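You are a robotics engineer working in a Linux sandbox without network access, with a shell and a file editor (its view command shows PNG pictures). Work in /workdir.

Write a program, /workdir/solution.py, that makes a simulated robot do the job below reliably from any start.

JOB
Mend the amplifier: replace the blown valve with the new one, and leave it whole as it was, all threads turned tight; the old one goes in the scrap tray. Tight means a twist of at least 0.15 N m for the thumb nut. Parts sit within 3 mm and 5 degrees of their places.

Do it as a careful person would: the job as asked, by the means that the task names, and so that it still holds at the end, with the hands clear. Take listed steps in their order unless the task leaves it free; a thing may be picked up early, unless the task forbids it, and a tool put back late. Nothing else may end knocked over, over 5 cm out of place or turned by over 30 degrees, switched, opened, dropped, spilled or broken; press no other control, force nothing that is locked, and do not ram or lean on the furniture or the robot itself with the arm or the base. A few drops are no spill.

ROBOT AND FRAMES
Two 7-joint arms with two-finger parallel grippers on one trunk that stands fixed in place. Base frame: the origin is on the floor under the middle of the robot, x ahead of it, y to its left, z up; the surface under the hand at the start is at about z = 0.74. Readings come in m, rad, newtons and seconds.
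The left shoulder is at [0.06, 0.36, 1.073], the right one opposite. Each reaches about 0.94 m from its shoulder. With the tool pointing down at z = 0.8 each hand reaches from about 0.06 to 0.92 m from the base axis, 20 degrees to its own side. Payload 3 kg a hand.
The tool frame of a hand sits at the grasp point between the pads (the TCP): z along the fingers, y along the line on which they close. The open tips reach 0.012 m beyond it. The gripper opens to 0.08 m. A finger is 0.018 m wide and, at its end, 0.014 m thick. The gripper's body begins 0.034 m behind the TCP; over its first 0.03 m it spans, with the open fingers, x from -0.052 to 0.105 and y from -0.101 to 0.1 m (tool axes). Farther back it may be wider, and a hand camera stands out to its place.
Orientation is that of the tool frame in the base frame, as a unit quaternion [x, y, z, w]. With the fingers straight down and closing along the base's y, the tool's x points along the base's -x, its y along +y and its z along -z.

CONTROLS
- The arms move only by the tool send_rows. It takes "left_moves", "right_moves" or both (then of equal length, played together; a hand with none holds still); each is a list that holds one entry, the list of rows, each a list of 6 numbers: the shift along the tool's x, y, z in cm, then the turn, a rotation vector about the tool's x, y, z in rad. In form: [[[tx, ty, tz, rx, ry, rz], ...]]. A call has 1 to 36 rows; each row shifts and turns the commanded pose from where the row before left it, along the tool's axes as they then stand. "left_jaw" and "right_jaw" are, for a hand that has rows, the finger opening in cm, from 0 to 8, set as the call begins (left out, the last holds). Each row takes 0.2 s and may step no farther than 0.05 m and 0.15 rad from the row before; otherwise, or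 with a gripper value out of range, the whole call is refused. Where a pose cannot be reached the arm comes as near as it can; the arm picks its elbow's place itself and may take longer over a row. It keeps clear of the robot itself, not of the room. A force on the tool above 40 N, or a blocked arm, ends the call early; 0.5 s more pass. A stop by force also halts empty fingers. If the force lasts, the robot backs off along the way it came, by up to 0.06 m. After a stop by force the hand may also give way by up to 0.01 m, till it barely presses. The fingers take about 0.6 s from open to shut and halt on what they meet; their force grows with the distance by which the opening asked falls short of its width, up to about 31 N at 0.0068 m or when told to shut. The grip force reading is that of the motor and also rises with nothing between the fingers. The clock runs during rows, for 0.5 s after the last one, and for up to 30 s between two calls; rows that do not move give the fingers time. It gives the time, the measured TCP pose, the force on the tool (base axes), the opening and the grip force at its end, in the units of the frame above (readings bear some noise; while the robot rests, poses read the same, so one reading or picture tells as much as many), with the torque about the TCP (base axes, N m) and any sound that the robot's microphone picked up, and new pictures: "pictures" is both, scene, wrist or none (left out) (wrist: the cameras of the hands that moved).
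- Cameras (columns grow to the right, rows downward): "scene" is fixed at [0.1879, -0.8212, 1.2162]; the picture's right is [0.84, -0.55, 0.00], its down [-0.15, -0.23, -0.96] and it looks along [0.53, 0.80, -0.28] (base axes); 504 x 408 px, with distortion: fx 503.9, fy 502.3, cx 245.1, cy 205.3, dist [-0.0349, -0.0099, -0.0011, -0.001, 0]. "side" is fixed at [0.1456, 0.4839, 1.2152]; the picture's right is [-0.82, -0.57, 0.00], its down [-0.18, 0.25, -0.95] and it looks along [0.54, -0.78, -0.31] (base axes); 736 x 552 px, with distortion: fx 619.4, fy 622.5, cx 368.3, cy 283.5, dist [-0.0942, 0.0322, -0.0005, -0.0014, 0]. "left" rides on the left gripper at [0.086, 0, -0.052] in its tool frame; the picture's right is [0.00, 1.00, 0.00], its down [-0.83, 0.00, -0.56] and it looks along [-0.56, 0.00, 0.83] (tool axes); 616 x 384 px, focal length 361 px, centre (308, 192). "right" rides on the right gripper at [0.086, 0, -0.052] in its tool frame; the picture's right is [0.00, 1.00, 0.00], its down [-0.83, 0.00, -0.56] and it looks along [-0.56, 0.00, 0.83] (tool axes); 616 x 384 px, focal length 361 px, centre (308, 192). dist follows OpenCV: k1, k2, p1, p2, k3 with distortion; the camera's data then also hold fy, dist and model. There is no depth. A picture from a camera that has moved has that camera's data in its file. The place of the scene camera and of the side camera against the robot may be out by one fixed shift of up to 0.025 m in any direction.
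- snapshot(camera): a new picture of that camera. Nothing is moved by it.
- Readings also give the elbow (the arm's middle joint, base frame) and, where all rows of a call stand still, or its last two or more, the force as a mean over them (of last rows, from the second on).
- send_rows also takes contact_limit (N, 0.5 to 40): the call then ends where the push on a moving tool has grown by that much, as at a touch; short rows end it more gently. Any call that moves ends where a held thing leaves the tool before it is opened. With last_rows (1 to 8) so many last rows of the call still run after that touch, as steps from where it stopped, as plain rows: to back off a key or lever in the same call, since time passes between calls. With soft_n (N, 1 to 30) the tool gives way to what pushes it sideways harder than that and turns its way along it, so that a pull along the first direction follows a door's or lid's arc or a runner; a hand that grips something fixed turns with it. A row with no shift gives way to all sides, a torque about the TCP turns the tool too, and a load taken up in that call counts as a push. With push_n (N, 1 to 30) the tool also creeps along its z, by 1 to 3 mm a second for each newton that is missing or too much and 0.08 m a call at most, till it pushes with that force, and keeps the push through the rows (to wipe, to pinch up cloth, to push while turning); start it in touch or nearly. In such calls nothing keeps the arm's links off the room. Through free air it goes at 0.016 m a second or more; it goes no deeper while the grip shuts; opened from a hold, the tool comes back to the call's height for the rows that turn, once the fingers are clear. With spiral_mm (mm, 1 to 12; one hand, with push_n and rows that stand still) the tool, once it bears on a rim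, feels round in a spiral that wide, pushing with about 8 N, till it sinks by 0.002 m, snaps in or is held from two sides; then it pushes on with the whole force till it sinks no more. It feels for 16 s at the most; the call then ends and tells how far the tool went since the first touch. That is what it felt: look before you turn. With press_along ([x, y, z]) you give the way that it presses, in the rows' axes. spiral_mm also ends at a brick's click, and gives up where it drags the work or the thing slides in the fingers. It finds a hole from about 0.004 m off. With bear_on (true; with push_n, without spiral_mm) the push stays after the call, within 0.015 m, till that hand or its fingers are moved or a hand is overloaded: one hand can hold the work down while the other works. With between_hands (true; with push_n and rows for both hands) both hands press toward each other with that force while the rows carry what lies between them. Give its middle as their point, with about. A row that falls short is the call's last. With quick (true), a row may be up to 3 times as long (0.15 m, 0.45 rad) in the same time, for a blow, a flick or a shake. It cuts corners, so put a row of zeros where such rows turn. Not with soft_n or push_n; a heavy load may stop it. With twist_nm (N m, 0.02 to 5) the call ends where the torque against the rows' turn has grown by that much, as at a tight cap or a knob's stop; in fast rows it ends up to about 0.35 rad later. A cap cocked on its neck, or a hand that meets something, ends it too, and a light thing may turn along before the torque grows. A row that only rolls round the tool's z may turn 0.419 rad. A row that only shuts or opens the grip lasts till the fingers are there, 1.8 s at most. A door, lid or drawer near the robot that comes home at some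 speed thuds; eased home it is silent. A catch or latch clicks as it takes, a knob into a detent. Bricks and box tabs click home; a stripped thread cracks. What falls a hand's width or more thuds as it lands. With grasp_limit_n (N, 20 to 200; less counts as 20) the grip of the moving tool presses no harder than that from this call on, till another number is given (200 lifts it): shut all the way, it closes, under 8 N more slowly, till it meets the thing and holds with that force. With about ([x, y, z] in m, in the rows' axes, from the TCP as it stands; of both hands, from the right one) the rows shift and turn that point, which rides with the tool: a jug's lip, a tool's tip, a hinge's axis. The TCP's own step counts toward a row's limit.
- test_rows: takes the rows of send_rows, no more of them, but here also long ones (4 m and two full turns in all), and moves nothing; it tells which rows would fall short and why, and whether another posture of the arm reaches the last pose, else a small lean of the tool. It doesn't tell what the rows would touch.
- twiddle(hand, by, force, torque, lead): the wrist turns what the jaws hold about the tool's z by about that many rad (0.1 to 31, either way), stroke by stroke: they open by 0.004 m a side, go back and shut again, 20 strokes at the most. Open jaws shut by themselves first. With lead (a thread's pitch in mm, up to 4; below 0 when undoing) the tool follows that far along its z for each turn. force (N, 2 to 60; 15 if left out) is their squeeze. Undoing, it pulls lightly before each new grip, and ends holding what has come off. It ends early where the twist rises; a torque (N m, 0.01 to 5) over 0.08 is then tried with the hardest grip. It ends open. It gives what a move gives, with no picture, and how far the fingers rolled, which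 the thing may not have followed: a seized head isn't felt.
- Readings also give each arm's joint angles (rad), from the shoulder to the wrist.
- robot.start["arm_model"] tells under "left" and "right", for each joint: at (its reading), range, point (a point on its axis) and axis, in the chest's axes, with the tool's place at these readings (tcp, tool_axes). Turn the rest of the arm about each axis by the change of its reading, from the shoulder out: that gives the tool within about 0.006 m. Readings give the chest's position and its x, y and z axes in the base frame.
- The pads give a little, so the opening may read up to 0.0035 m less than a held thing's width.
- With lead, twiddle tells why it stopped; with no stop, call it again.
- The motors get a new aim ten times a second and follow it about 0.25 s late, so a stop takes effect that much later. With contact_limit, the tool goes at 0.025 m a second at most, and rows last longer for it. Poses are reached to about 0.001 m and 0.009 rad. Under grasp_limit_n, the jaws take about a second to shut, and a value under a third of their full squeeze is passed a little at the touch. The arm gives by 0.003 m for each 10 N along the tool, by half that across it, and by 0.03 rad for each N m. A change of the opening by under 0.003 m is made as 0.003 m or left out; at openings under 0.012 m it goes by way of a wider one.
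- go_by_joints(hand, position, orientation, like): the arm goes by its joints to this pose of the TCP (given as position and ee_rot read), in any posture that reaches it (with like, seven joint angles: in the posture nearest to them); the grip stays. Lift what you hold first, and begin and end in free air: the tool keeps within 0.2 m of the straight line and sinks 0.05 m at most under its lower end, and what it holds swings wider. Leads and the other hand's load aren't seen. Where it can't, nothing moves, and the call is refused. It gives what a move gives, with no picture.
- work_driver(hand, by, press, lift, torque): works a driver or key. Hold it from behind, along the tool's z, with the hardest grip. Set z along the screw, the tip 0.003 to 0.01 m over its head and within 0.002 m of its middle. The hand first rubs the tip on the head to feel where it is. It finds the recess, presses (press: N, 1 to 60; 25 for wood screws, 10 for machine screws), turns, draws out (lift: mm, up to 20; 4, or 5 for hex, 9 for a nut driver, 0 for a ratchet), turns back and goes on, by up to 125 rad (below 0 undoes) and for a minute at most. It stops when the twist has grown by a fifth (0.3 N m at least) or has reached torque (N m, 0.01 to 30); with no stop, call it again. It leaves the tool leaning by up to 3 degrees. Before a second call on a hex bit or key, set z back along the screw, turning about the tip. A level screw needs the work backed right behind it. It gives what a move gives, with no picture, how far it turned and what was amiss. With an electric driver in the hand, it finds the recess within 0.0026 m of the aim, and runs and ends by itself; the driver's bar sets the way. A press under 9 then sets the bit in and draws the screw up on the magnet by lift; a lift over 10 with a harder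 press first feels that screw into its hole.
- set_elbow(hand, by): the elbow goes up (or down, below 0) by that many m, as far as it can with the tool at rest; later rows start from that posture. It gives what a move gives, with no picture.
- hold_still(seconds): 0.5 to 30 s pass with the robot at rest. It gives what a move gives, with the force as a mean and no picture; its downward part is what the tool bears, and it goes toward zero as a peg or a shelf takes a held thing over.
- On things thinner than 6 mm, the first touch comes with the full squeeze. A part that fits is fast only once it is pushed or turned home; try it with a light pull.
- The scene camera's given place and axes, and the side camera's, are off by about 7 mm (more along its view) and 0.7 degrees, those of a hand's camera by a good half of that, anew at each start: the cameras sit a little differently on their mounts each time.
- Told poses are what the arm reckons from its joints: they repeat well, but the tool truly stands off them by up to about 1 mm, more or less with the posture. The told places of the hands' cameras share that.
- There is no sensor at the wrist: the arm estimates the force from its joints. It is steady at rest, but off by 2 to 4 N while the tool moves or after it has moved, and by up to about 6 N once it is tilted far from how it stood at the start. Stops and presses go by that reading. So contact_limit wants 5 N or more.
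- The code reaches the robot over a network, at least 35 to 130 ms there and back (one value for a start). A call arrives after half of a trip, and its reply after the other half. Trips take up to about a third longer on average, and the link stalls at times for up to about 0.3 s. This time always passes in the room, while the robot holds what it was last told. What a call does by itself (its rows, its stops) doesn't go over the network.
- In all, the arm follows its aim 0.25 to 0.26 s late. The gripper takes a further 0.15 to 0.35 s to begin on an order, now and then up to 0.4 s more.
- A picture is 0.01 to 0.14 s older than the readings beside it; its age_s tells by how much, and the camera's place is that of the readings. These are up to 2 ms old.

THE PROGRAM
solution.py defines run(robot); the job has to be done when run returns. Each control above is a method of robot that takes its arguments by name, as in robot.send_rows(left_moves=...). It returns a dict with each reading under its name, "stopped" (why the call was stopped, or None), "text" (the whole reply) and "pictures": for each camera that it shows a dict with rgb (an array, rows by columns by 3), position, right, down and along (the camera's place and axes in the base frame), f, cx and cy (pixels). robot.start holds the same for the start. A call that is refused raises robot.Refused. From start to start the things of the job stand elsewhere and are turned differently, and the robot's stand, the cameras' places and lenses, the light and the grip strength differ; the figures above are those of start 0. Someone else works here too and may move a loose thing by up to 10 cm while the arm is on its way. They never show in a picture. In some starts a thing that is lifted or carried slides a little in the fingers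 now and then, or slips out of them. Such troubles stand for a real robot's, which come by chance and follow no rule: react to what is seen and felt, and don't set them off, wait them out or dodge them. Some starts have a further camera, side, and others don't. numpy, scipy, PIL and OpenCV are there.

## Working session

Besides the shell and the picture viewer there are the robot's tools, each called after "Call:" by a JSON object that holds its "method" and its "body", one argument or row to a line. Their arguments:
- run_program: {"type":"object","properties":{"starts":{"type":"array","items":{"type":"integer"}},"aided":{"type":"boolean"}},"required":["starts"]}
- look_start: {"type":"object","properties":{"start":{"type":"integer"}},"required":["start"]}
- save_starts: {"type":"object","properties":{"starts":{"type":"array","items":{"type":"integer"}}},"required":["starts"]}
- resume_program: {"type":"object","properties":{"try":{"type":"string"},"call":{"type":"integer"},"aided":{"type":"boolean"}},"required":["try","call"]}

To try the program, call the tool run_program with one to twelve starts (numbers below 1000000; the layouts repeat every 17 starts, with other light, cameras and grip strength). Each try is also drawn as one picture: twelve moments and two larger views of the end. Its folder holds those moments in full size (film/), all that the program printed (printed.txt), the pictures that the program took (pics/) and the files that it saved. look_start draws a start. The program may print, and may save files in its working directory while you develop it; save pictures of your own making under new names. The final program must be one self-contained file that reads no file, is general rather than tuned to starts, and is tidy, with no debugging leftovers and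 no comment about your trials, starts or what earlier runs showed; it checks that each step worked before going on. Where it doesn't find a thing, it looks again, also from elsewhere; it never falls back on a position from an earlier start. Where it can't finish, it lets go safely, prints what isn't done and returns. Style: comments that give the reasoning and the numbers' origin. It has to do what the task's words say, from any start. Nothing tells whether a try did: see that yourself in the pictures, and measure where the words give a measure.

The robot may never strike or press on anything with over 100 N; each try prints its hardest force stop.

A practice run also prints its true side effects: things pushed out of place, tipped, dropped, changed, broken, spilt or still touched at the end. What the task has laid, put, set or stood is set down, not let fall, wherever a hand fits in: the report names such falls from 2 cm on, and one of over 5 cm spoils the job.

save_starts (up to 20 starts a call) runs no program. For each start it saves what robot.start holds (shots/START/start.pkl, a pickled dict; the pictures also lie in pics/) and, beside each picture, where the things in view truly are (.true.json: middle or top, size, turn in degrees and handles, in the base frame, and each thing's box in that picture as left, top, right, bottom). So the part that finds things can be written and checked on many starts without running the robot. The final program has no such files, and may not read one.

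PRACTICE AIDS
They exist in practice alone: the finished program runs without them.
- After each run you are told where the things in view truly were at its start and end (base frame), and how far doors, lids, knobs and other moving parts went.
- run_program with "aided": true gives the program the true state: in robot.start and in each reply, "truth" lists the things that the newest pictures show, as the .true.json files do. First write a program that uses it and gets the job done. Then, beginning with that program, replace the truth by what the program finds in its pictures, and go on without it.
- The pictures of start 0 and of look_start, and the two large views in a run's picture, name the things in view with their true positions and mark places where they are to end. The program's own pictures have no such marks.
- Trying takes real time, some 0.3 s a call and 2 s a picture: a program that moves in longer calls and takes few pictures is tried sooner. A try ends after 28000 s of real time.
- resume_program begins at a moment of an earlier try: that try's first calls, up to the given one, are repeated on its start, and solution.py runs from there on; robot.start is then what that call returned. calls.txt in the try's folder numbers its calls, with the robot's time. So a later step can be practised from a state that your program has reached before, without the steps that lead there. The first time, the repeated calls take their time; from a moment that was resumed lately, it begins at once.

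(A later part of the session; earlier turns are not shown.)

```bash
cd /workdir; wc -l main.py; sed -n 1,420p main.py
```

```text
1462 main.py
"""Replace an amplifier's blown valve, in the order that its leaflet gives.

Off come the two cage nuts, the cage, the retainer's nut and the retainer; the valve with the white
top is laid in the scrap tray; the spare goes in with its mark to the front; all goes back on.
Lengths are in m, angles in rad. The parts' sizes are their own; every place is found in pictures.
"""
import contextlib
import functools
import itertools
import math

import cv2
import numpy as np
from scipy.optimize import least_squares
from scipy.spatial.transform import Rotation

PI = math.pi
UP = np.array([0.0, 0.0, 1.0])
DOWN = np.diag([-1.0, 1.0, -1.0])  # the tool's axes with the fingers down, closing along y
CAMERA = np.array([0.086, 0, -0.052])  # in the tool's frame

# The amplifier. Its frame lies on the bench under the middle of the cage, its front towards -x.
BENCH = 0.74
FRONT = -0.041
CHASSIS_TOP = 0.050
CAGE_TOP = 0.175
RETAINER_SEAT = 0.140
VALVE_SEAT = 0.0515  # where the spigot of a seated valve ends
STUD_Y = 0.101
SOCKET_Y = 0.045
THREAD = 0.006  # six turns of thread, under 4 mm of plain tip
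PITCH = 0.001
TRAY_FLOOR = 0.004
SPARE_FOOT = BENCH + 0.008  # the spigot hangs in the holder's hole

REACH = 0.77  # level distance from a shoulder, fingers down, with 3 cm in hand
WRIST_MIDDLE = -0.785  # of the last joint's range
STROKE = 4.7  # leaves that joint 0.5 rad at either end
TRIES = 6  # for each step


class Trouble(Exception):
    """A step did not work out."""


class Slipped(Trouble):
    """The part is no longer between the fingers."""


# ---------------------------------------------------------------------------- geometry

def turn(vector):
    return Rotation.from_rotvec(vector).as_matrix()


def rz(angle):
    return turn([0, 0, angle])


def wrap(angle, period=2 * PI):
    return (angle + period / 2) % period - period / 2


def at(xy, z):
    return np.array([xy[0], xy[1], z], float)


def apart(a, b):
    """Level distance."""
    return math.hypot(a[0] - b[0], a[1] - b[1])


def ramp(x, zero, one):
    return np.clip((x - zero) / (one - zero), 0, 1).astype(np.float32)


class Pose:
    """A place and a set of axes; called on points, it takes them into the outer frame."""

    def __init__(self, p=(0, 0, 0), R=np.eye(3)):
        self.p, self.R = np.array(p, float), R

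    def __call__(self, points):
        return self.p + np.asarray(points) @ self.R.T

    def __matmul__(self, other):
        return Pose(self(other.p), self.R @ other.R)

    def inv(self):
        return Pose(-self.R.T @ self.p, self.R.T)

    def nudged(self, six):
        return self @ Pose(six[:3], turn(six[3:]))

    def raised(self, height):
        return Pose(self.p + height * UP, self.R)

    def level(self, z):
        return Pose(at(self.p, z), self.R)

    def turned(self, angle):
        return Pose(self.p, rz(angle) @ self.R)

    def turn_to(self, other):
        return Rotation.from_matrix(self.R.T @ other.R).as_rotvec()

    @property
    def yaw(self):
        return math.atan2(-self.R[0, 1], self.R[1, 1])

    @property
    def tilt(self):
        return math.acos(min(1.0, abs(self.R[2, 2])))


def tool(p, yaw, lean=0.0):
    """At yaw 0 the camera is on the robot's side; a lean lifts the camera's side."""
    return Pose(p, rz(yaw) @ turn([0, lean, 0]) @ DOWN)


def watching(target, yaw, distance, slant=0.59):
    """The upright tool pose whose camera sees the target this far off the plumb line (0.59: its axis)."""
    pose = tool((0, 0, 0), yaw)
    sight = np.array([-math.sin(slant), 0, math.cos(slant)])
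    return Pose(target - pose(CAMERA + distance * sight), pose.R)


def outline(width, length, r=0.0, centre=(0, 0), step=0.002):
    """Evenly spaced points round a rectangle with corners of radius r."""
    points = []
    for k, (sx, sy) in enumerate(((1, 1), (-1, 1), (-1, -1), (1, -1))):
        a = (k + np.linspace(0, 1, 16)) * PI / 2
        points += zip(sx * (width / 2 - r) + r * np.cos(a), sy * (length / 2 - r) + r * np.sin(a))
    points = np.array(points + points[:1])
    run = np.r_[0, np.cumsum(np.linalg.norm(np.diff(points, axis=0), axis=1))]
    n = 4 * round(run[-1] / step / 4)
    return np.stack([np.interp((np.arange(n) + 0.5) * run[-1] / n, run, c) for c in points.T], 1) + centre


def circle(diameter, centre=(0, 0), step=0.002):
    return outline(diameter, diameter, diameter / 2, centre, step)


def block(width, length, top, centre=(0, 0)):
    """Points that fill an upright block, 1 cm apart, for keeping the gripper off it."""
    axes = [np.linspace(a, b, 1 + math.ceil((b - a) / 0.01))
            for a, b in ((-width / 2, width / 2), (-length / 2, length / 2), (0, top))]
    return np.stack(np.meshgrid(*axes), -1).reshape(-1, 3) + at(centre, 0)


# ---------------------------------------------------------------------------- seeing

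class View:
    """A hand camera's picture, with the camera's place put right by its measured mounting error."""

    def __init__(self, picture, mount):
        self.rgb = picture["rgb"].astype(np.float32)
        self.told = Pose(picture["position"], np.array([picture[k] for k in ("right", "down", "along")]).T)
        self.camera = self.told.nudged(mount)
        self.f, self.centre = picture["f"], np.array([picture["cx"], picture["cy"]])
        # Ratios of the channels do not change with the light's strength.
        logs = np.log(cv2.GaussianBlur(self.rgb, (0, 0), 1) + 3)
        self.rg, self.gb = logs[..., 0] - logs[..., 1], logs[..., 1] - logs[..., 2]
        self.light = np.exp(logs[..., 1])
        self.usable = np.ones_like(self.light)

    def hide(self, points):
        """Leave out the part of the picture that a thing with these corners covers."""
        hull = cv2.convexHull(np.round(self.project(points)).astype(np.int32))
        cv2.fillConvexPoly(self.usable, hull, 0)

    def project(self, points):
        q = (np.asarray(points) - self.camera.p) @ self.camera.R
        return self.centre + self.f * q[..., :2] / np.maximum(q[..., 2:], 1e-3)

    def sample(self, image, pixels):
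        grid = np.asarray(pixels, np.float32)
        if grid.ndim == 2:
            return self.sample(image, grid[None])[0]
        return cv2.remap(image, grid[..., 0], grid[..., 1], cv2.INTER_LINEAR)


def brass(view):
    """Brass has far less blue than green (log ratio near 1.1; the wooden bench has 0.35)."""
    return ramp(view.gb - 0.5 * view.rg, 0.22, 0.4)


def red(view):
    return ramp(view.rg - view.gb, 0.1, 0.3)


def dark_grey(view):
    return ramp(view.light, 160, 110) * ramp(view.rg + view.gb, 0.6, 0.4)


def beech(view):
    return ramp(view.rg, 0.15, 0.27) * ramp(view.rg, 0.65, 0.55) * ramp(view.gb, 0.8, 0.6) * ramp(view.light, 35, 55)


class Face:
    """The flat top of a thing: its outline and holes at a height over its foot, and its colour."""

    def __init__(self, height, colour, period, cell, *loops):
        self.height, self.colour, self.period, self.cell, self.loops = height, colour, period, cell, loops
        xy = np.vstack(loops)
        along = np.vstack([np.roll(loop, -1, 0) - np.roll(loop, 1, 0) for loop in loops])
        self.points = np.c_[xy, np.full(len(xy), height)]
        self.tangents = np.c_[along / np.linalg.norm(along, axis=1, keepdims=True), np.zeros(len(xy))]
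        self.radius = np.linalg.norm(xy, axis=1).max()

    def edges(self, eye):
        return self.points, self.tangents

    def kernels(self, yaw):
        """Templates for the colour within and for the edges' direction (as doubled angles)."""
        k, R = math.ceil(self.radius / self.cell) + 1, rz(yaw)[:2, :2]
        inside, cos, sin = np.zeros((3, 2 * k + 1, 2 * k + 1), np.float32)
        cv2.fillPoly(inside, [np.round(loop @ R.T / self.cell + k)[:, ::-1].astype(np.int32) for loop in self.loops], 1)
        cells = tuple(np.round(self.points[:, :2] @ R.T / self.cell + k).astype(int).T)
        a = 2 * (np.arctan2(self.tangents[:, 1], self.tangents[:, 0]) + yaw)
        np.add.at(cos, cells, -np.cos(a) / len(a))
        np.add.at(sin, cells, -np.sin(a) / len(a))
        return inside / inside.sum(), cos, sin


NUT = Face(0.014, brass, 0, 0.001, circle(0.0246, step=0.001), circle(0.0064, step=0.001))
CAGE = Face(0.125, dark_grey, PI, 0.003, outline(0.066, 0.236, step=0.003),
            *(circle(0.007, (0, y)) for y in (-STUD_Y, STUD_Y)))
RETAINER = Face(0.008, red, PI, 0.002, outline(0.034, 0.132), circle(0.007),
                *(circle(0.023, (0, y)) for y in (-SOCKET_Y, SOCKET_Y)))
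TRAY = Face(0.035, red, PI, 0.003, outline(0.13, 0.11, 0.012, step=0.003))
HOLDER = Face(0.022, beech, PI / 2, 0.002, outline(0.07, 0.07, 0.002))
DOME = np.array([0, 0, 0.078])  # the middle of a valve's top, which is a half ball
GLASS_R, BASE_R = 0.0143, 0.016


def valve_edges(eye):
    """What stands out of a valve whose glass is clear: the dark base and the dark top."""
    towards = math.atan2(eye[1], eye[0])
    parts = []
    a = towards + np.linspace(-1.2, 1.2, 25)
    out = np.stack([np.cos(a), np.sin(a), 0 * a], 1)
    for r, z in ((BASE_R - 0.0003, 0.015), (GLASS_R, 0.0735)):
        parts.append((r * out + z * UP, np.cross(UP, out)))
    graze = math.acos(min(1.0, BASE_R / max(apart(eye, DOME), 1e-6)))
    for a in (towards - graze, towards + graze):
        side = [[BASE_R * math.cos(a), BASE_R * math.sin(a), z] for z in np.linspace(0.017, 0.034, 12)]
        parts.append((np.array(side), np.tile(UP, (12, 1))))
    sight = (DOME - eye) / np.linalg.norm(DOME - eye)
    across = np.cross(sight, UP)
    across /= np.linalg.norm(across)
    a = np.linspace(0, PI, 36)[:, None]
    out = across * np.cos(a) + np.cross(across, sight) * np.sin(a)
    parts.append((DOME + GLASS_R * out, np.cross(sight, out)))
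    return tuple(np.vstack(x) for x in zip(*parts))


def held_cage_edges(eye):
    """From the hand only the plate's long sides show, and the foot of the handle's near end."""
    x = np.linspace(-0.004, 0.004, 16)
    end = np.stack([x, np.full(16, math.copysign(0.033, eye[1])), np.full(16, CAGE.height)], 1)
    near = (CAGE.points[:, 1] * np.sign(eye[1]) > -0.005) & (abs(CAGE.points[:, 1]) < 0.075)
    return np.vstack([CAGE.points[near], end]), np.vstack([CAGE.tangents[near], np.tile([1.0, 0, 0], (16, 1))])


def nearest_edges(view, points, tangents, reach):
    """For each point of a model, the plainest edge within reach pixels across it."""
    pixels = view.project(points)
    along = view.project(points + 1e-4 * tangents) - pixels
    along /= np.linalg.norm(along, axis=1, keepdims=True) + 1e-12
    normal = along[:, ::-1] * [1, -1]
    steps = np.arange(-reach - 1.5, reach + 1.6, 0.5)
    line = pixels[:, None] + steps[:, None] * normal[:, None]
    profile = sum(view.sample(view.rgb, line + k * along[:, None]) for k in (-1, 0, 1)) / 3
    slope = np.linalg.norm(profile[:, 4:] - profile[:, :-4], axis=2)
    steps, before, peak, after = steps[3:-3], slope[:, :-2], slope[:, 1:-1], slope[:, 2:]
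    peak = peak * (peak >= before) * (peak > after)
    best = np.arange(len(peak)), np.argmax(peak * np.exp(-0.5 * (steps / reach) ** 2), 1)
    before, peak, after = before[best], peak[best], after[best]
    offset = steps[best[1]] + 0.25 * np.clip((before - after) / np.minimum(before - 2 * peak + after, -1e-6), -1, 1)
    seen = np.minimum(view.sample(view.usable, line[:, 0]), view.sample(view.usable, line[:, -1])) > 0.99
    # Steps of under 3 grey levels are grain; from 20 on an edge is beyond doubt.
    return pixels + offset[:, None] * normal, normal, seen * ramp(peak, 3, 20), seen


def fit(views, edges, frame, play, local=Pose(), reaches=(5, 3, 2)):
    """Lay a model's edges on the pictures' by shifting and turning its frame.

    play says how far each of the six motions is to be expected (0: not at all). The pose that
    is returned has support: the share of its edge points that the picture bears out.
    """
    play = np.array(play, float)
    basis = np.diag(play)[play > 0]
    x = np.zeros(len(basis))
    for reach in reaches:
        pose = frame.nudged(x @ basis) @ local
        models = [(view, *edges(pose.inv()(view.camera.p))) for view in views]
        matches = [nearest_edges(view, pose(points), tangents @ pose.R.T, reach) for view, points, tangents in models]
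        pixels, normal, weight, seen = map(np.concatenate, zip(*matches))

        def miss(x):
            moved = frame.nudged(x @ basis) @ local
            return ((np.vstack([view.project(moved(points)) for view, points, _ in models]) - pixels) * normal).sum(1)

        error = miss(x)
        J = np.stack([(miss(x + 1e-3 * d) - error) * 1e3 for d in np.eye(len(x))], 1)
        for _ in range(4):
            w = weight / (1 + (error / (0.3 * reach)) ** 2)
            step = -np.linalg.solve(J.T * w @ J + np.eye(len(x)), J.T * w @ error + x)
            x, error = x + step, error + J @ step
    pose = frame.nudged(x @ basis) @ local
    pose.support = (weight * (abs(error) < 1.2)).sum() / max(seen.sum(), 0.5 * len(seen))
    return pose


def search(view, face, centre, radius, count=4):
    """Poses of a face whose thing stands at centre's height within radius of it, the best first.

    The picture is redrawn as seen from straight above at the face's height, where the face has
    its true size and shape from whatever side the camera looks.
    """
    n = round((radius + face.radius) / face.cell) + 3
    axis = np.arange(-n, n + 1) * face.cell
    X, Y = np.meshgrid(axis + centre[0], axis + centre[1], indexing="ij")
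    pixels = view.project(np.stack([X, Y, np.full_like(X, centre[2] + face.height)], -1))
    seen = cv2.erode(view.sample(view.usable, pixels), np.ones((3, 3)))
    top = cv2.GaussianBlur(view.sample(view.rgb, pixels), (0, 0), 0.8)
    gx, gy = cv2.Sobel(top, -1, 0, 1) / 4, cv2.Sobel(top, -1, 1, 0) / 4
    xx, yy, xy = (gx * gx).sum(2), (gy * gy).sum(2), (gx * gy).sum(2)
    weight = seen / (xx + yy + 14 ** 2)  # all edges well over 14 grey levels count alike
    maps = view.sample(face.colour(view), pixels) * seen, (xx - yy) * weight, 2 * xy * weight
    best, yaws = np.zeros((2, *seen.shape))
    for yaw in np.arange(0, face.period, 1.5 * face.cell / face.radius) if face.period else [0]:
        kernels = face.kernels(yaw)
        colour, cos, sin, shown = (cv2.filter2D(m, -1, k, borderType=cv2.BORDER_CONSTANT)
                                   for m, k in zip((*maps, seen), (*kernels, kernels[0])))
        score = colour * (cos + sin) / np.maximum(shown, 0.65) ** 2  # a third may be out of sight
        yaws[score > best] = yaw
        best = np.maximum(best, score)
    best[np.hypot(X - centre[0], Y - centre[1]) > radius] = 0
    found = []
    for _ in range(count):
        i = np.unravel_index(best.argmax(), best.shape)
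        if best[i] < (0.4 if face is NUT else 0.25):  # large things are often partly hidden
            break
        pose = fit([view], face.edges, Pose((X[i], Y[i], centre[2]), rz(yaws[i])),
                   (0.01, 0.01, 0, 0, 0, 0.1 * bool(face.period)))
        pose.score = best[i]
        if pose.support > 0.5:
            found.append(pose)
        best[np.hypot(X - X[i], Y - Y[i]) < face.radius] = 0
    return found


def on_front(y, z):
    """A grid of points on the amplifier's front, which bears a dark red panel in a pale frame."""
    return np.array([(FRONT, a, b) for a in y for b in z])


# Points on the panel's upper half, which shows over the tray, and round it; crowded at its ends.
PANEL = on_front([-0.121, -0.115, *np.linspace(-0.11, 0.11, 7), 0.115, 0.121], (0.024, 0.04))
FRAME = np.vstack([on_front(np.linspace(-0.12, 0.12, 9), [0.049]), on_front((-0.137, -0.13, 0.13, 0.137), (0.024, 0.04))])


def panel_edges(eye):
    """The panel's upper edge, and the sides of the chassis' top as far back as the cage's middle."""
    sides = [(x, y, CHASSIS_TOP) for x in np.linspace(FRONT + 0.004, 0, 10) for y in (-0.134, 0.134)]
    return np.vstack([on_front(np.linspace(-0.12, 0.12, 30), [0.043]), sides]), np.repeat(np.eye(3)[[1, 0]], (30, 20), 0)


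def search_panel(views, was):
    """The amplifier's frame by its panel, within 0.12 m and 30 degrees of where it was, or None."""
    colours = [red(view) for view in views]
    shifts = np.array(list(itertools.product(np.arange(-0.12, 0.121, 0.003), repeat=2))) @ np.eye(3)[:2]

    def redness(points):
        return np.mean([view.sample(colour, view.project(points + shifts[:, None])) for view, colour in zip(views, colours)], (0, 2))

    guesses = []
    for pose in map(was.turned, np.radians(np.arange(-30, 31, 2))):
        score = redness(pose(PANEL)) - redness(pose(FRAME))
        guesses.append((score.max(), Pose(pose.p + shifts[score.argmax()], pose.R)))
    score, guess = max(guesses, key=lambda g: g[0])
    for view in views:  # with redness stressed, the chassis' edge 3 pixels off is not taken for the panel's
        view.rgb = np.dstack([view.rgb, 400 * ramp(view.rg - view.gb, 0, 0.6)])
    pose = fit(views, panel_edges, guess, (0.005, 0.005, 0, 0, 0, 0.05), reaches=(6, 4, 3, 2))
    pose.score = score
    return pose if score > 0.4 and pose.support > 0.65 else None


def dome_light(view, valve):
    """The middling brightness of a valve's top; a mirror's few highlights do not count."""
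    spots = np.vstack([circle(d) for d in (0.006, 0.012, 0.018)])
    return float(np.median(view.sample(view.light, view.project(valve(DOME) + spots @ view.camera.R.T[:2]))))


def upright_valve(view, guess):
    return fit([view], valve_edges, guess, (0.005, 0.005, 0, 0, 0, 0), reaches=(8, 5, 3, 2))


def search_spare(view, centre, radius):
    """Holders in which a valve with a dark top stands."""
    found = []
    for holder in search(view, HOLDER, at(centre, BENCH), radius, count=8):
        valve = upright_valve(view, holder.level(SPARE_FOOT))
        wood = np.median(view.sample(view.light, view.project(holder(HOLDER.points * [0.85, 0.85, 1]))))
        if valve.support > 0.5 and apart(valve.p, holder.p) < 0.008 and dome_light(view, valve) < 0.7 * wood:
            valve.score = holder.score * valve.support
            found.append(valve)
    return sorted(found, key=lambda pose: -pose.score)


def mark_yaw(view, valve):
    """The valve's yaw by the white stripe on its base (0: stripe towards -x), or None."""
    eye = view.camera.p - valve.p
    a = math.atan2(eye[1], eye[0]) + np.radians(np.arange(-75, 76))
    rings = [valve.p + np.stack([BASE_R * np.cos(a), BASE_R * np.sin(a), 0 * a + z], 1) for z in (0.019, 0.023, 0.027, 0.031)]
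    # The stripe, 14 degrees wide, runs up the whole base, which a glint does not.
    light = np.min(view.sample(view.light, view.project(np.array(rings))), 0)
    flank = np.maximum(light[:-30], light[30:])
```

```bash
cd /workdir; sed -n 420,900p main.py
```

```text
    flank = np.maximum(light[:-30], light[30:])
    i = int(np.argmax((light[15:-15] + 5) / (flank + 5)))
    if light[i + 15] + 5 < 1.4 * (flank[i] + 5):
        return None
    weight = np.maximum(light[i:i + 31] - (light[i + 15] + flank[i]) / 2, 0)
    return wrap(float(weight @ a[i:i + 31] / weight.sum()) + PI)


def bare_bench(view, X, Y):
    """Which cells of the bench's plane lie in a wide, even, bright stretch with nothing on it."""
    image = cv2.GaussianBlur(view.rgb, (0, 0), 2)  # wide enough to wipe out the wood's grain
    logs, grey = np.log(image + 25), image.mean(2)
    slope = np.sqrt((cv2.Sobel(logs, -1, 1, 0) ** 2 + cv2.Sobel(logs, -1, 0, 1) ** 2).max(2)) / 8
    even = (slope < 0.022) & (grey > 0.4 * np.percentile(grey, 80))  # the floor is far darker
    even = cv2.erode(even * view.usable, np.ones((3, 3)))
    cells = view.sample(even, view.project(np.stack([X, Y, np.full_like(X, BENCH)], -1))) > 0.99
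    cells = cv2.morphologyEx(cells.astype(np.uint8), cv2.MORPH_OPEN, np.ones((4, 4), np.uint8))
    _, labels, stats, _ = cv2.connectedComponentsWithStats(cells, connectivity=4)
    wide = stats[:, cv2.CC_STAT_AREA] * (X[1, 0] - X[0, 0]) ** 2 > 0.008  # more than a loose thing's top
    return wide[labels] & (labels > 0)


# ---------------------------------------------------------------------------- moving

class Hand:
    """One arm: straight moves to absolute poses, moves till touch, and its camera."""

    def __init__(self, robot, readings, name):
        self.robot, self.readings, self.name = robot, readings, name
        self.side = 1 if name == "left" else -1
        self.shoulder = (0.06, 0.36 * self.side)
        self.rest = tool((0.3, 0.62 * self.side, 1.15), 0)
        self.aim = self.pose  # rows count from the commanded pose, so it is kept track of
        self.mount = np.zeros(6)  # the camera's error on its mount
        self.amp = None  # the amplifier's frame as this arm reckons it
        self.panel = None  # where this camera sees the panel in that frame
        self.load = None

    def read(self, key):
        return self.readings[f"{self.name}_{key}"]

    @property
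    def pose(self):
        return Pose(self.read("position"), Rotation.from_quat(self.read("ee_rot")).as_matrix())

    def call(self, control, **arguments):
        reply = getattr(self.robot, control)(**arguments)
        self.readings.update(reply)
        return reply

    def look(self, past_load=True):
        view = View(self.call("snapshot", camera=self.name)["pictures"][self.name], self.mount)
        half = self.read("opening") / 2
        for side in (1, -1):
            finger = itertools.product((-0.012, 0.012), (side * (half - 0.001), side * (half + 0.026)), (-0.03, 0.013))
            view.hide(self.pose(list(finger)))
        if self.load and past_load:
            view.hide((self.pose @ self.load.held)(self.load.solid))
        return view

    def distance(self, p):
        return apart(p, self.shoulder)

    def bearing(self, p):
        return math.atan2(p[1] - self.shoulder[1], p[0] - self.shoulder[0])

    def easy_yaw(self, p):
        """The tool's yaw at which the last joint stands in its middle."""
        return self.bearing(p) + self.side * WRIST_MIDDLE

    def send(self, rows, jaw=None, free=False, **options):
        """Play rows; free says that nothing is touched, so the measured pose tells the aim."""
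        if jaw is not None:
            options[f"{self.name}_jaw"] = 100 * jaw
        for first in range(0, len(rows), 36):
            batch, start = np.array(rows[first:first + 36], float), self.aim
            for row in batch:
                self.aim = self.aim.nudged(row * [0.01, 0.01, 0.01, 1, 1, 1])
            reply = self.call("send_rows", **{f"{self.name}_moves": [batch.tolist()]}, **options)
            pose, way = self.pose, self.aim.p - start.p
            if "row's line" in (reply["stopped"] or "") and way @ way > 1e-12:
                self.aim = Pose(start.p + way * (way @ (pose.p - start.p)) / (way @ way), self.aim.R)
            elif reply["stopped"] or "push_n" in options:
                self.aim = pose
            elif free:  # small differences are mostly the joints' friction, large ones a row that fell short
                shift, twist = self.aim.inv()(pose.p), self.aim.turn_to(pose)
                self.aim = self.aim.nudged(np.r_[shift * (1 if np.linalg.norm(shift) > 0.003 else 0.4),
                                                 twist * (1 if np.linalg.norm(twist) > 0.025 else 0.4)])
            if self.load and self.read("opening") < self.load.width - 0.005:
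                part, self.load = self.load, None
                part.pose, part.lost = self.pose @ part.held, True
                raise Slipped(f"the {part.name} slipped out of the fingers")
            if reply["stopped"]:
                break
        return reply

    @staticmethod
    def line(start, goal, step):
        twist, way = start.turn_to(goal), goal.p - start.p
        n = max(1, math.ceil(max(np.linalg.norm(way) / step, np.linalg.norm(twist) / 0.145)))
        return [np.r_[100 * way @ start.R @ turn(twist * i / n) / n, twist / n] for i in range(n)]

    @staticmethod
    def rolls(angle):
        n = math.ceil(abs(angle) / 0.41)
        return [[0, 0, 0, 0, 0, angle / n] for _ in range(n)]

    def routes(self, goal, step):
        """Ways to a pose; an upright tool may turn either way round, the wrist's easier way first."""
        start, change = self.aim, wrap(goal.yaw - self.aim.yaw)
        if abs(change) < 0.3 or max(start.tilt, goal.tilt) > 0.3:
            yield self.line(start, goal, step)
        if max(start.tilt, goal.tilt) > 0.3:
            return
        swing = self.easy_yaw(goal.p) - self.easy_yaw(start.p)
        wrist = self.read("joint angles")[6] - WRIST_MIDDLE
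        most = min(2.5, 0.14 * np.linalg.norm(goal.p - start.p) / step)
        for angle in sorted(change + 2 * PI * np.arange(-1, 2), key=lambda a: abs(wrist + self.side * (a - swing)))[:2]:
            rest = angle - np.clip(angle, -most, most)
            yield self.rolls(-rest) + self.line(start @ Pose(R=rz(-rest)), goal, step)
            yield self.line(start, goal @ Pose(R=rz(rest)), step) + self.rolls(-rest)

    def in_reach(self, rows):
        rows = np.array(rows[:36], float).tolist()
        return "every row is in reach" in self.robot.test_rows(**{f"{self.name}_moves": [rows]})["text"]

    def route(self, goal, step=0.045):
        return next((rows for rows in self.routes(goal, step) if len(rows) < 3 or self.in_reach(rows)), None)

    def swing(self, goal):
        """Go by the joints, into the posture that has the elbow straight up.

        Along rows the elbow drifts till a joint meets its end, and the arm's errors drift with it.
        """
        wrist = WRIST_MIDDLE + self.side * wrap(goal.yaw - self.easy_yaw(goal.p))
        with contextlib.suppress(self.robot.Refused):  # rows may still get there
            self.call("go_by_joints", hand=self.name, position=goal.p.tolist(),
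                      orientation=Rotation.from_matrix(goal.R).as_quat().tolist(),
                      like=[-self.side * self.bearing(goal.p), 0.2, 0, 1.8, 0, 1.5, wrist])
            self.aim = self.pose

    def move(self, goal, step=0.045, jaw=None, exact=False):
        """Go through free air and make sure of arriving; exact takes out the last half millimetre."""
        stopped = self.send(self.route(goal, step) or next(self.routes(goal, step)), jaw, free=True)["stopped"]
        for _ in range(3):
            off, askew = np.linalg.norm(goal.p - self.pose.p), np.linalg.norm(self.pose.turn_to(goal))
            if stopped or off < (0.0005 if exact else 0.003) and askew < (0.005 if exact else 0.03):
                break
            if exact:
                self.aim = self.pose
            stopped = self.send(next(self.routes(goal, step)), free=True)["stopped"]
        if stopped or np.linalg.norm(goal.p - self.pose.p) > 0.004 or np.linalg.norm(self.pose.turn_to(goal)) > 0.05:
            raise Trouble(f"the {self.name} hand did not get to {goal.p.round(3)}: {stopped or 'out of reach'}")

    def travel(self, goal, jaw=None, exact=False, via=None):
        """Up, across over the tallest thing (the cage's handle, 0.2 m) with 2 cm to spare, and down.

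        A load goes in straight lines where it can; a way by the joints may sag by 5 cm, so it starts higher.
        """
        safe = BENCH + 0.22 + (self.load.hang if self.load else 0.012)
        if apart(goal.p, self.aim.p) > 0.02 or np.linalg.norm(self.aim.turn_to(goal)) > 0.2:
            high, top = safe + 0.04, goal.level(max(safe, goal.p[2]))
            self.rise(safe if self.load else high)
            if via is not None:
                self.move(Pose(at(via, safe), self.aim.R))
            if not (self.load and self.route(top)):
                self.rise(high)
                self.swing(goal.level(max(high, goal.p[2])))
            self.move(top, jaw=jaw)
            if goal.p[2] >= safe and not exact:
                return
        if goal.p[2] < self.aim.p[2] - 0.005 and goal.p[2] < safe:
            if self.lower(goal, step=0.01, limit=10) > 0.005:
                self.move(self.aim.level(safe), 0.02)
                raise Trouble(f"something is in the way at {goal.p.round(3)}")
        self.move(goal, 0.02, jaw, exact)

    def rise(self, z):
        if self.aim.p[2] < z - 0.004:
            self.move(self.aim.level(z), 0.03)

    def lower(self, goal, beyond=0.0, step=0.002, limit=6):
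        """Go down to a pose, or by beyond past it, till a touch; tells how far above it that ends.

        The force reading wanders by some 4 N in motion, so an early stop is tried once more.
        """
        for _ in range(2):
            stopped = self.send(self.line(self.aim, goal.raised(-beyond), step), contact_limit=limit)["stopped"]
            if not stopped or self.pose.p[2] - goal.p[2] < 0.003:
                break
            self.send(self.line(self.aim, self.aim.raised(0.002), step))
        return self.pose.p[2] - goal.p[2]

    def shift(self, height):
        return self.send(self.line(self.aim, self.aim.raised(height), 0.002))

    def push(self, force, seconds=2.0, **options):
        return self.send([[0] * 6] * round(seconds / 0.2), push_n=force, **options)

    def grip(self, opening):
        self.send([[0] * 6], opening)
        return self.read("opening")


# The gripper as boxes in the tool's frame: body, camera and plug, wrist, and the joint behind it.
GRIPPER = np.array([[(-0.028, -0.102, -0.10), (0.028, 0.102, -0.034)],
                    [(-0.052, -0.025, -0.11), (0.105, 0.025, -0.036)],
                    [(-0.050, -0.050, -0.20), (0.050, 0.050, -0.100)],
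                    [(-0.110, -0.110, -0.27), (0.110, 0.110, -0.170)]])


def clearance(pose, opening, points):
    """How far the gripper, with its fingers this wide, stays from the points."""
    fingers = np.array([[(-0.01, y - 0.008, -0.034), (0.01, y + 0.008, 0.012)]
                        for y in (-opening / 2 - 0.008, opening / 2 + 0.008)])
    local = pose.inv()(points)
    gaps = [np.maximum(np.maximum(low - local, local - high), 0) for low, high in [*GRIPPER, *fingers]]
    return min(np.linalg.norm(gap, axis=1).min(initial=1.0) for gap in gaps)


# ---------------------------------------------------------------------------- the job

class Part:
    """A thing of the job: how it looks, how it is gripped, and where it is."""

    def __init__(self, name, face, solid, grip=0.0, width=0.0, yaws=(), edges=None, clear=0.025):
        self.name, self.face, self.solid = name, face, solid
        self.edges = edges or face.edges  # those that show while it is held
        self.grip, self.width, self.yaws = grip, width, yaws  # the TCP's height over the foot; yaws to grip at
        self.jaw = width + 0.02
        self.top = solid[:, 2].max()
        self.hang = max(grip, 0.012)  # how far it, or the finger tips, reach below the TCP
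        self.clear = clear  # the lift that frees it from its seat
        self.pose = None  # where it stands
        self.held = None  # its pose in the tool's frame
        self.seat = None  # where it belongs, in the amplifier's frame
        self.spot = None  # where it waits
        self.seated = False
        self.risen = 0.0  # how far up its thread a nut is
        self.lost = False


def nut(name):
    return Part(name, NUT, block(0.025, 0.025, 0.014), NUT.height, 0.024, np.arange(12) * PI / 6)


def valve(name):
    # The glass has flats 22.5 degrees apart; gripped across two of them it does not twist.
    # On a diagonal the gripper clears the studs, and no stud hides the valve from the camera.
    return Part(name, None, block(0.03, 0.03, 0.092), 0.075, 0.0275, np.radians([45, -45, 135, -135]), valve_edges)


# The chassis, the transformers behind the cage, and the three studs.
AMPLIFIER = np.vstack([block(0.158, 0.268, CHASSIS_TOP, (0.038, 0)), block(0.065, 0.18, 0.133, (0.077, 0)),
                       block(0.006, 0.006, 0.158), *(block(0.006, 0.006, 0.185, (0, y)) for y in (-STUD_Y, STUD_Y))])
CELL = 0.005  # of the bench's map


class Job:
    def __init__(self, robot):
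        self.failures = (Trouble, robot.Refused)
        readings = dict(robot.start)
        self.hands = [Hand(robot, readings, name) for name in ("left", "right")]
        self.active = self.hands[0]
        self.cage_nuts = [nut("right cage nut"), nut("left cage nut")]
        self.retainer_nut = nut("retainer's nut")
        self.cage = Part("cage", CAGE, np.vstack([block(0.066, 0.236, 0.125), block(0.014, 0.066, 0.149)]),
                         0.140, 0.014, (PI / 2, -PI / 2), held_cage_edges, clear=0.145)
        self.retainer = Part("retainer", RETAINER, block(0.034, 0.132, 0.008), 0.0125, 0.034, (PI / 2, -PI / 2))
        self.old, self.good, self.spare = valve("blown valve"), valve("good valve"), valve("new valve")
        self.tray = Part("scrap tray", TRAY, block(0.13, 0.11, 0.035))
        self.nuts = [*self.cage_nuts, self.retainer_nut]
        self.parts = [*self.nuts, self.cage, self.retainer, self.old, self.good, self.spare, self.tray]
        for part, y, z in ((self.cage_nuts[0], -STUD_Y, CAGE_TOP), (self.cage_nuts[1], STUD_Y, CAGE_TOP),
                           (self.cage, 0, CHASSIS_TOP), (self.retainer, 0, RETAINER_SEAT),
                           (self.retainer_nut, 0, RETAINER_SEAT + RETAINER.height),
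                           (self.old, -SOCKET_Y, VALVE_SEAT), (self.good, SOCKET_Y, VALVE_SEAT)):
            part.seat, part.seated = Pose((0, y, z)), True
        self.amp = None
        self.X, self.Y = np.meshgrid(np.arange(0.2, 0.9, CELL), np.arange(-0.7, 0.7, CELL), indexing="ij")
        self.bare = np.zeros(self.X.shape, bool)
        self.inland = None  # each cell's distance from the bench's edge
        self.clutter = np.zeros((0, 3))
        self.doubts = []  # what is amiss but does not keep the amplifier from being closed

    # -- hands

    def use(self, hand):
        """One hand works at a time; the other waits out at its side."""
        for other in self.hands:
            if other is not hand and apart(other.pose.p, other.rest.p) > 0.02:
                other.travel(other.rest)
        self.active = hand
        return hand

    def nearest(self, *places):
        """Of the hands whose camera has been measured, the one that has to stretch least."""
        return min((hand for hand in self.hands if hand.amp), key=lambda hand: max(map(hand.distance, places)))

    def obstacles(self, *but):
        return np.vstack([self.amp(AMPLIFIER)] + [p.pose(p.solid) for p in self.parts if p.pose and p not in but])

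    @staticmethod
    def grip_room(grip, part, points):
        """The gripper's clearance in a grip from above; what lies under its tips is not in the way."""
        near = (points[:, 2] > grip.p[2] - 0.011) & (np.hypot(*(points - grip.p).T[:2]) < 0.2)
        return clearance(grip, part.jaw, points[near])

    def grip_yaw(self, hand, part, *poses):
        """The yaw against the part that keeps the gripper clear at these poses, the first above all, and the wrist at ease."""
        points = self.obstacles(part)

        def merit(yaw):
            grips = [pose @ tool((0, 0, part.grip), yaw) for pose in poses]
            known, unknown = ([min(0.012, self.grip_room(grip, part, p)) for grip in grips] for p in (points, self.clutter))
            strain = max(abs(wrap(grip.yaw - hand.easy_yaw(grip.p))) for grip in grips)
            return 2 * (known[0] + min(known)) + 0.5 * min(unknown) - 0.001 * strain - 0.01 * (strain > 2.6)

        yaw = max(part.yaws, key=merit)
        if self.grip_room(poses[0] @ tool((0, 0, part.grip), yaw), part, points) < 0.002:
            raise Trouble(f"there is no room for the gripper at the {part.name}")
        return yaw

    # -- the bench and the amplifier

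    def survey(self):
        """Find the amplifier by its two cage nuts, the tray, the spare, and bare bench."""
        best = {}
        for places in (((0.58, 0.17), (0.28, 0.22)), ((0.48, 0.0), (0.66, 0.3)), ((0.45, 0.45), (0.68, 0.1))):
            for hand, (x, y) in itertools.product(self.hands, places):
                self.use(hand).travel(tool((x, y * hand.side, 1.17), 0), jaw=0.08)
                view = hand.look()
                self.bare |= bare_bench(view, self.X, self.Y)
                middle = at((x + 0.15, y * hand.side), BENCH)
                for key, found in (("amplifier", self.search_amp(view, middle, 0.35)),
                                   ("tray", [t for t in search(view, TRAY, middle, 0.35) if t.score > 0.55]),
                                   ("spare", search_spare(view, middle, 0.35))):
                    if found and (key not in best or found[0].score > best[key].score):
                        best[key] = found[0]
            if len(best) == 3:
                self.amp, self.tray.pose, self.spare.pose = best["amplifier"], best["tray"], best["spare"]
                return
        raise Trouble(f"of the amplifier, the tray and the spare, only these are to be seen: {sorted(best)}")

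    @staticmethod
    def amp_frame(a, b):
        """From the two cage nuts; the front is the side that faces the robot."""
        a, b = sorted((a, b), key=lambda p: p[1])
        return Pose(at((a + b) / 2, BENCH), rz(math.atan2(a[0] - b[0], b[1] - a[1])))

    def search_amp(self, view, centre, radius):
        """Pairs of nuts that lie as far apart as the studs, on a dark plate; a red panel speaks for them."""
        found = []
        for a, b in itertools.combinations(search(view, NUT, at(centre, BENCH + CAGE_TOP), radius, count=8), 2):
            amp = self.amp_frame(a.p, b.p)
            plate = view.project(amp(np.c_[outline(0.03, 0.15), np.full(180, CAGE_TOP)]))
            amp.score = a.score + b.score + view.sample(red(view), view.project(amp(PANEL))).mean()
            if abs(apart(a.p, b.p) - 2 * STUD_Y) < 0.015 and view.sample(dark_grey(view), plate).mean() > 0.4:
                found.append(amp)
        return sorted(found, key=lambda pose: -pose.score)

    def calibrate(self, hand):
        """Measure how the camera sits on the hand, and with that where the studs are.

        The camera is some 4 mm and 0.4 degrees off its told place, more along its view, and a
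        nut's hole forgives 1 mm. Seen with the hand rolled to all sides, a nut stays put only
        with the true mounting.
        """
        top = BENCH + CAGE_TOP + NUT.height
        tops = np.array([at(self.amp(part.seat.p), top) for part in self.cage_nuts])
        sightings = []

        def misses(x):
            out = [x[:6] / [0.003, 0.003, 0.008, 0.006, 0.006, 0.006], [(apart(x[6:], x[8:]) - 2 * STUD_Y) / 0.0005]]
            for view, i, pixel in sightings:
                view.camera = view.told.nudged(x[:6])
                out.append((view.project(at(x[6 + 2 * i:], top)) - pixel) / 0.5)
            return np.concatenate(out)

        def sight(pose):
            """Add a picture and solve anew; gives the middling miss in pixels."""
            with contextlib.suppress(Trouble):  # a picture from as near as the arm gets will do
                hand.travel(pose, jaw=0.08)
            view = hand.look()
            for i, p in enumerate(tops):
                for found in search(view, NUT, p - NUT.height * UP, 0.025, count=1):
                    found = fit([view], NUT.edges, found, (0.005, 0.005, 0.01, 0, 0, 0))
                    if found.support > 0.7:
                        sightings.append((view, i, view.project(found(NUT.height * UP))))
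            if not sightings:
                raise Trouble("the cage's nuts are not where they were seen")
            x = least_squares(misses, np.r_[hand.mount, tops[:, :2].ravel()], x_scale=0.001, loss="soft_l1").x
            hand.mount, tops[:, :2] = x[:6], x[6:].reshape(2, 2)
            return 0.5 * np.median(abs(misses(x)[7:]))

        self.use(hand)
        for swing, distance in ((0, 0.26), (0.8, 0.26), (-0.8, 0.26), (0, 0.18)):
            miss = sight(watching(tops.mean(0), self.amp.yaw + swing, distance))
        for p, swing in itertools.product(tops, (-2.1, -0.7, 0.7, 2.1)):
            if hand.distance(p) < REACH:
                miss = sight(tool(p + 0.045 * UP, hand.easy_yaw(p) + swing))
        if len(sightings) < 8 or miss > 1 or abs(apart(*tops) - 2 * STUD_Y) > 0.003:
            raise Trouble(f"the {hand.name} camera's pictures of the nuts do not agree")
        hand.amp = self.amp_frame(*tops)
        panel = self.see_panel(hand)
        hand.panel = panel and hand.amp.inv() @ panel

    def see_panel(self, hand):
        views = list(self.views(hand, hand.amp((FRONT, 0, 0.03)), hand.amp.yaw, ((0.3, 0.36, 0.8), (-0.3, 0.36, 0.8))))
        return search_panel(views, hand.amp) if len(views) == 2 else None

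    def follow_amp(self, hand):
        """If the amplifier has been shifted, shift all that is known of it likewise."""
        panel = hand.panel and self.see_panel(hand)
        motion = panel and panel @ (hand.amp @ hand.panel).inv()
        if motion and max(apart(p, motion(p)) for p in hand.amp(PANEL)) > 0.002:  # less may be the pictures' noise
            for owner in (self, *self.hands):
                owner.amp = owner.amp and motion @ owner.amp
            for part in self.parts:
                if part.seated:
                    part.pose = motion @ part.pose

    def map_bench(self):
        """Tell the bench from the drop before it; what stands on it unknown may be 0.11 m tall."""
        # Behind its edge all is bench, and a gap of up to 0.2 m in that edge is a thing on it.
        bench = np.maximum.accumulate(cv2.morphologyEx(self.bare.astype(np.uint8), cv2.MORPH_CLOSE, np.ones((1, 41))))
        self.inland = cv2.distanceTransform(bench, cv2.DIST_L2, 5) * CELL
        unknown = bench * ~self.bare * (self.distances(self.obstacles()) > 0.04)
        unknown = cv2.morphologyEx(unknown, cv2.MORPH_OPEN, np.ones((5, 5)))[::3, ::3] > 0
        x, y = self.X[::3, ::3][unknown], self.Y[::3, ::3][unknown]
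        self.clutter = np.vstack([np.c_[x, y, np.full(len(x), BENCH + z)] for z in (0.03, 0.07, 0.11)])

    def cells(self, points):
        cells = np.round((points[:, :2] - [self.X[0, 0], self.Y[0, 0]]) / CELL).astype(int)
        return tuple(np.clip(cells, 0, np.array(self.X.shape) - 1).T)

    def distances(self, points):
        """Each cell's level distance from the nearest of the points."""
        empty = np.ones(self.X.shape, np.uint8)
        empty[self.cells(points)] = 0
        return cv2.distanceTransform(empty, cv2.DIST_L2, 5) * CELL

    def free_spot(self, part):
        """Bare bench near a part's seat, away from the edge, and with room for the gripper."""
        home = self.amp(part.seat.p)
        shoulder = self.nearest(home).shoulder
        waiting = [other for other in self.parts if other.spot and other is not part]
        points = np.vstack([self.obstacles(part), self.clutter, *(other.spot(other.solid) for other in waiting)])
        room = np.minimum(cv2.distanceTransform(self.bare.astype(np.uint8), cv2.DIST_L2, 5) * CELL, self.inland - 0.03)
        room = np.minimum(room, self.distances(points) - 0.005)
        if part is self.cage:  # so tall a thing must leave the gripper's half width free round the others
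            others = [self.tray.pose.p, self.spare.pose.p, *(o.spot.p for o in waiting if o not in self.cage_nuts)]
            room = np.minimum(room, self.distances(np.array(others)) - 0.105)
        stretch = np.hypot(self.X - shoulder[0], self.Y - shoulder[1])
        open_ = (stretch > 0.28) & (stretch < REACH) & (self.distances(points[points[:, 2] > BENCH + 0.045]) > 0.055)
        choices = []
        for yaw in self.amp.yaw + (np.arange(-1, 3) * PI / 4 if part.face.period else np.zeros(1)):
            foot = np.zeros((61, 61), np.uint8)
            foot[tuple(np.round(Pose(R=rz(yaw))(part.solid)[:, :2] / CELL).astype(int).T + 30)] = 1
            margin = cv2.erode(room.astype(np.float32), foot, borderValue=0)
            merit = np.minimum(margin, 0.025) - 0.1 * np.hypot(self.X - home[0], self.Y - home[1]) - 0.002 * abs(yaw)
            merit -= 0.5 * np.maximum(stretch - (REACH - 0.07), 0)  # someone may move it farther off
            fits = open_ & (margin > 0.005)
            choices += [(merit[i, j], self.X[i, j], self.Y[i, j], yaw) for i, j in 2 * np.argwhere(fits[::2, ::2])]
        for merit, x, y, yaw in sorted(choices, reverse=True):
            spot = Pose((x, y, BENCH), rz(yaw))
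            spot.merit = merit
            free = np.array([self.grip_room(spot @ tool((0, 0, part.grip), a), part, points) > 0.01 for a in part.yaws])
            if any(free & np.roll(free, 3) if part in self.nuts else free):  # a nut is gripped twice, crosswise
                return spot
        raise Trouble(f"there is no room for the {part.name}")

    def plan_spots(self):
        """Whichever part chooses first may crowd out the others, so several orders are compared."""
        parts, plans = [self.retainer, *self.nuts], []
        for turn_ in (0, 1, 4):
            for part in self.parts:
                part.spot = None
            with contextlib.suppress(Trouble):
                for part in parts[:turn_] + [self.cage] + parts[turn_:]:
                    part.spot = self.free_spot(part)
```

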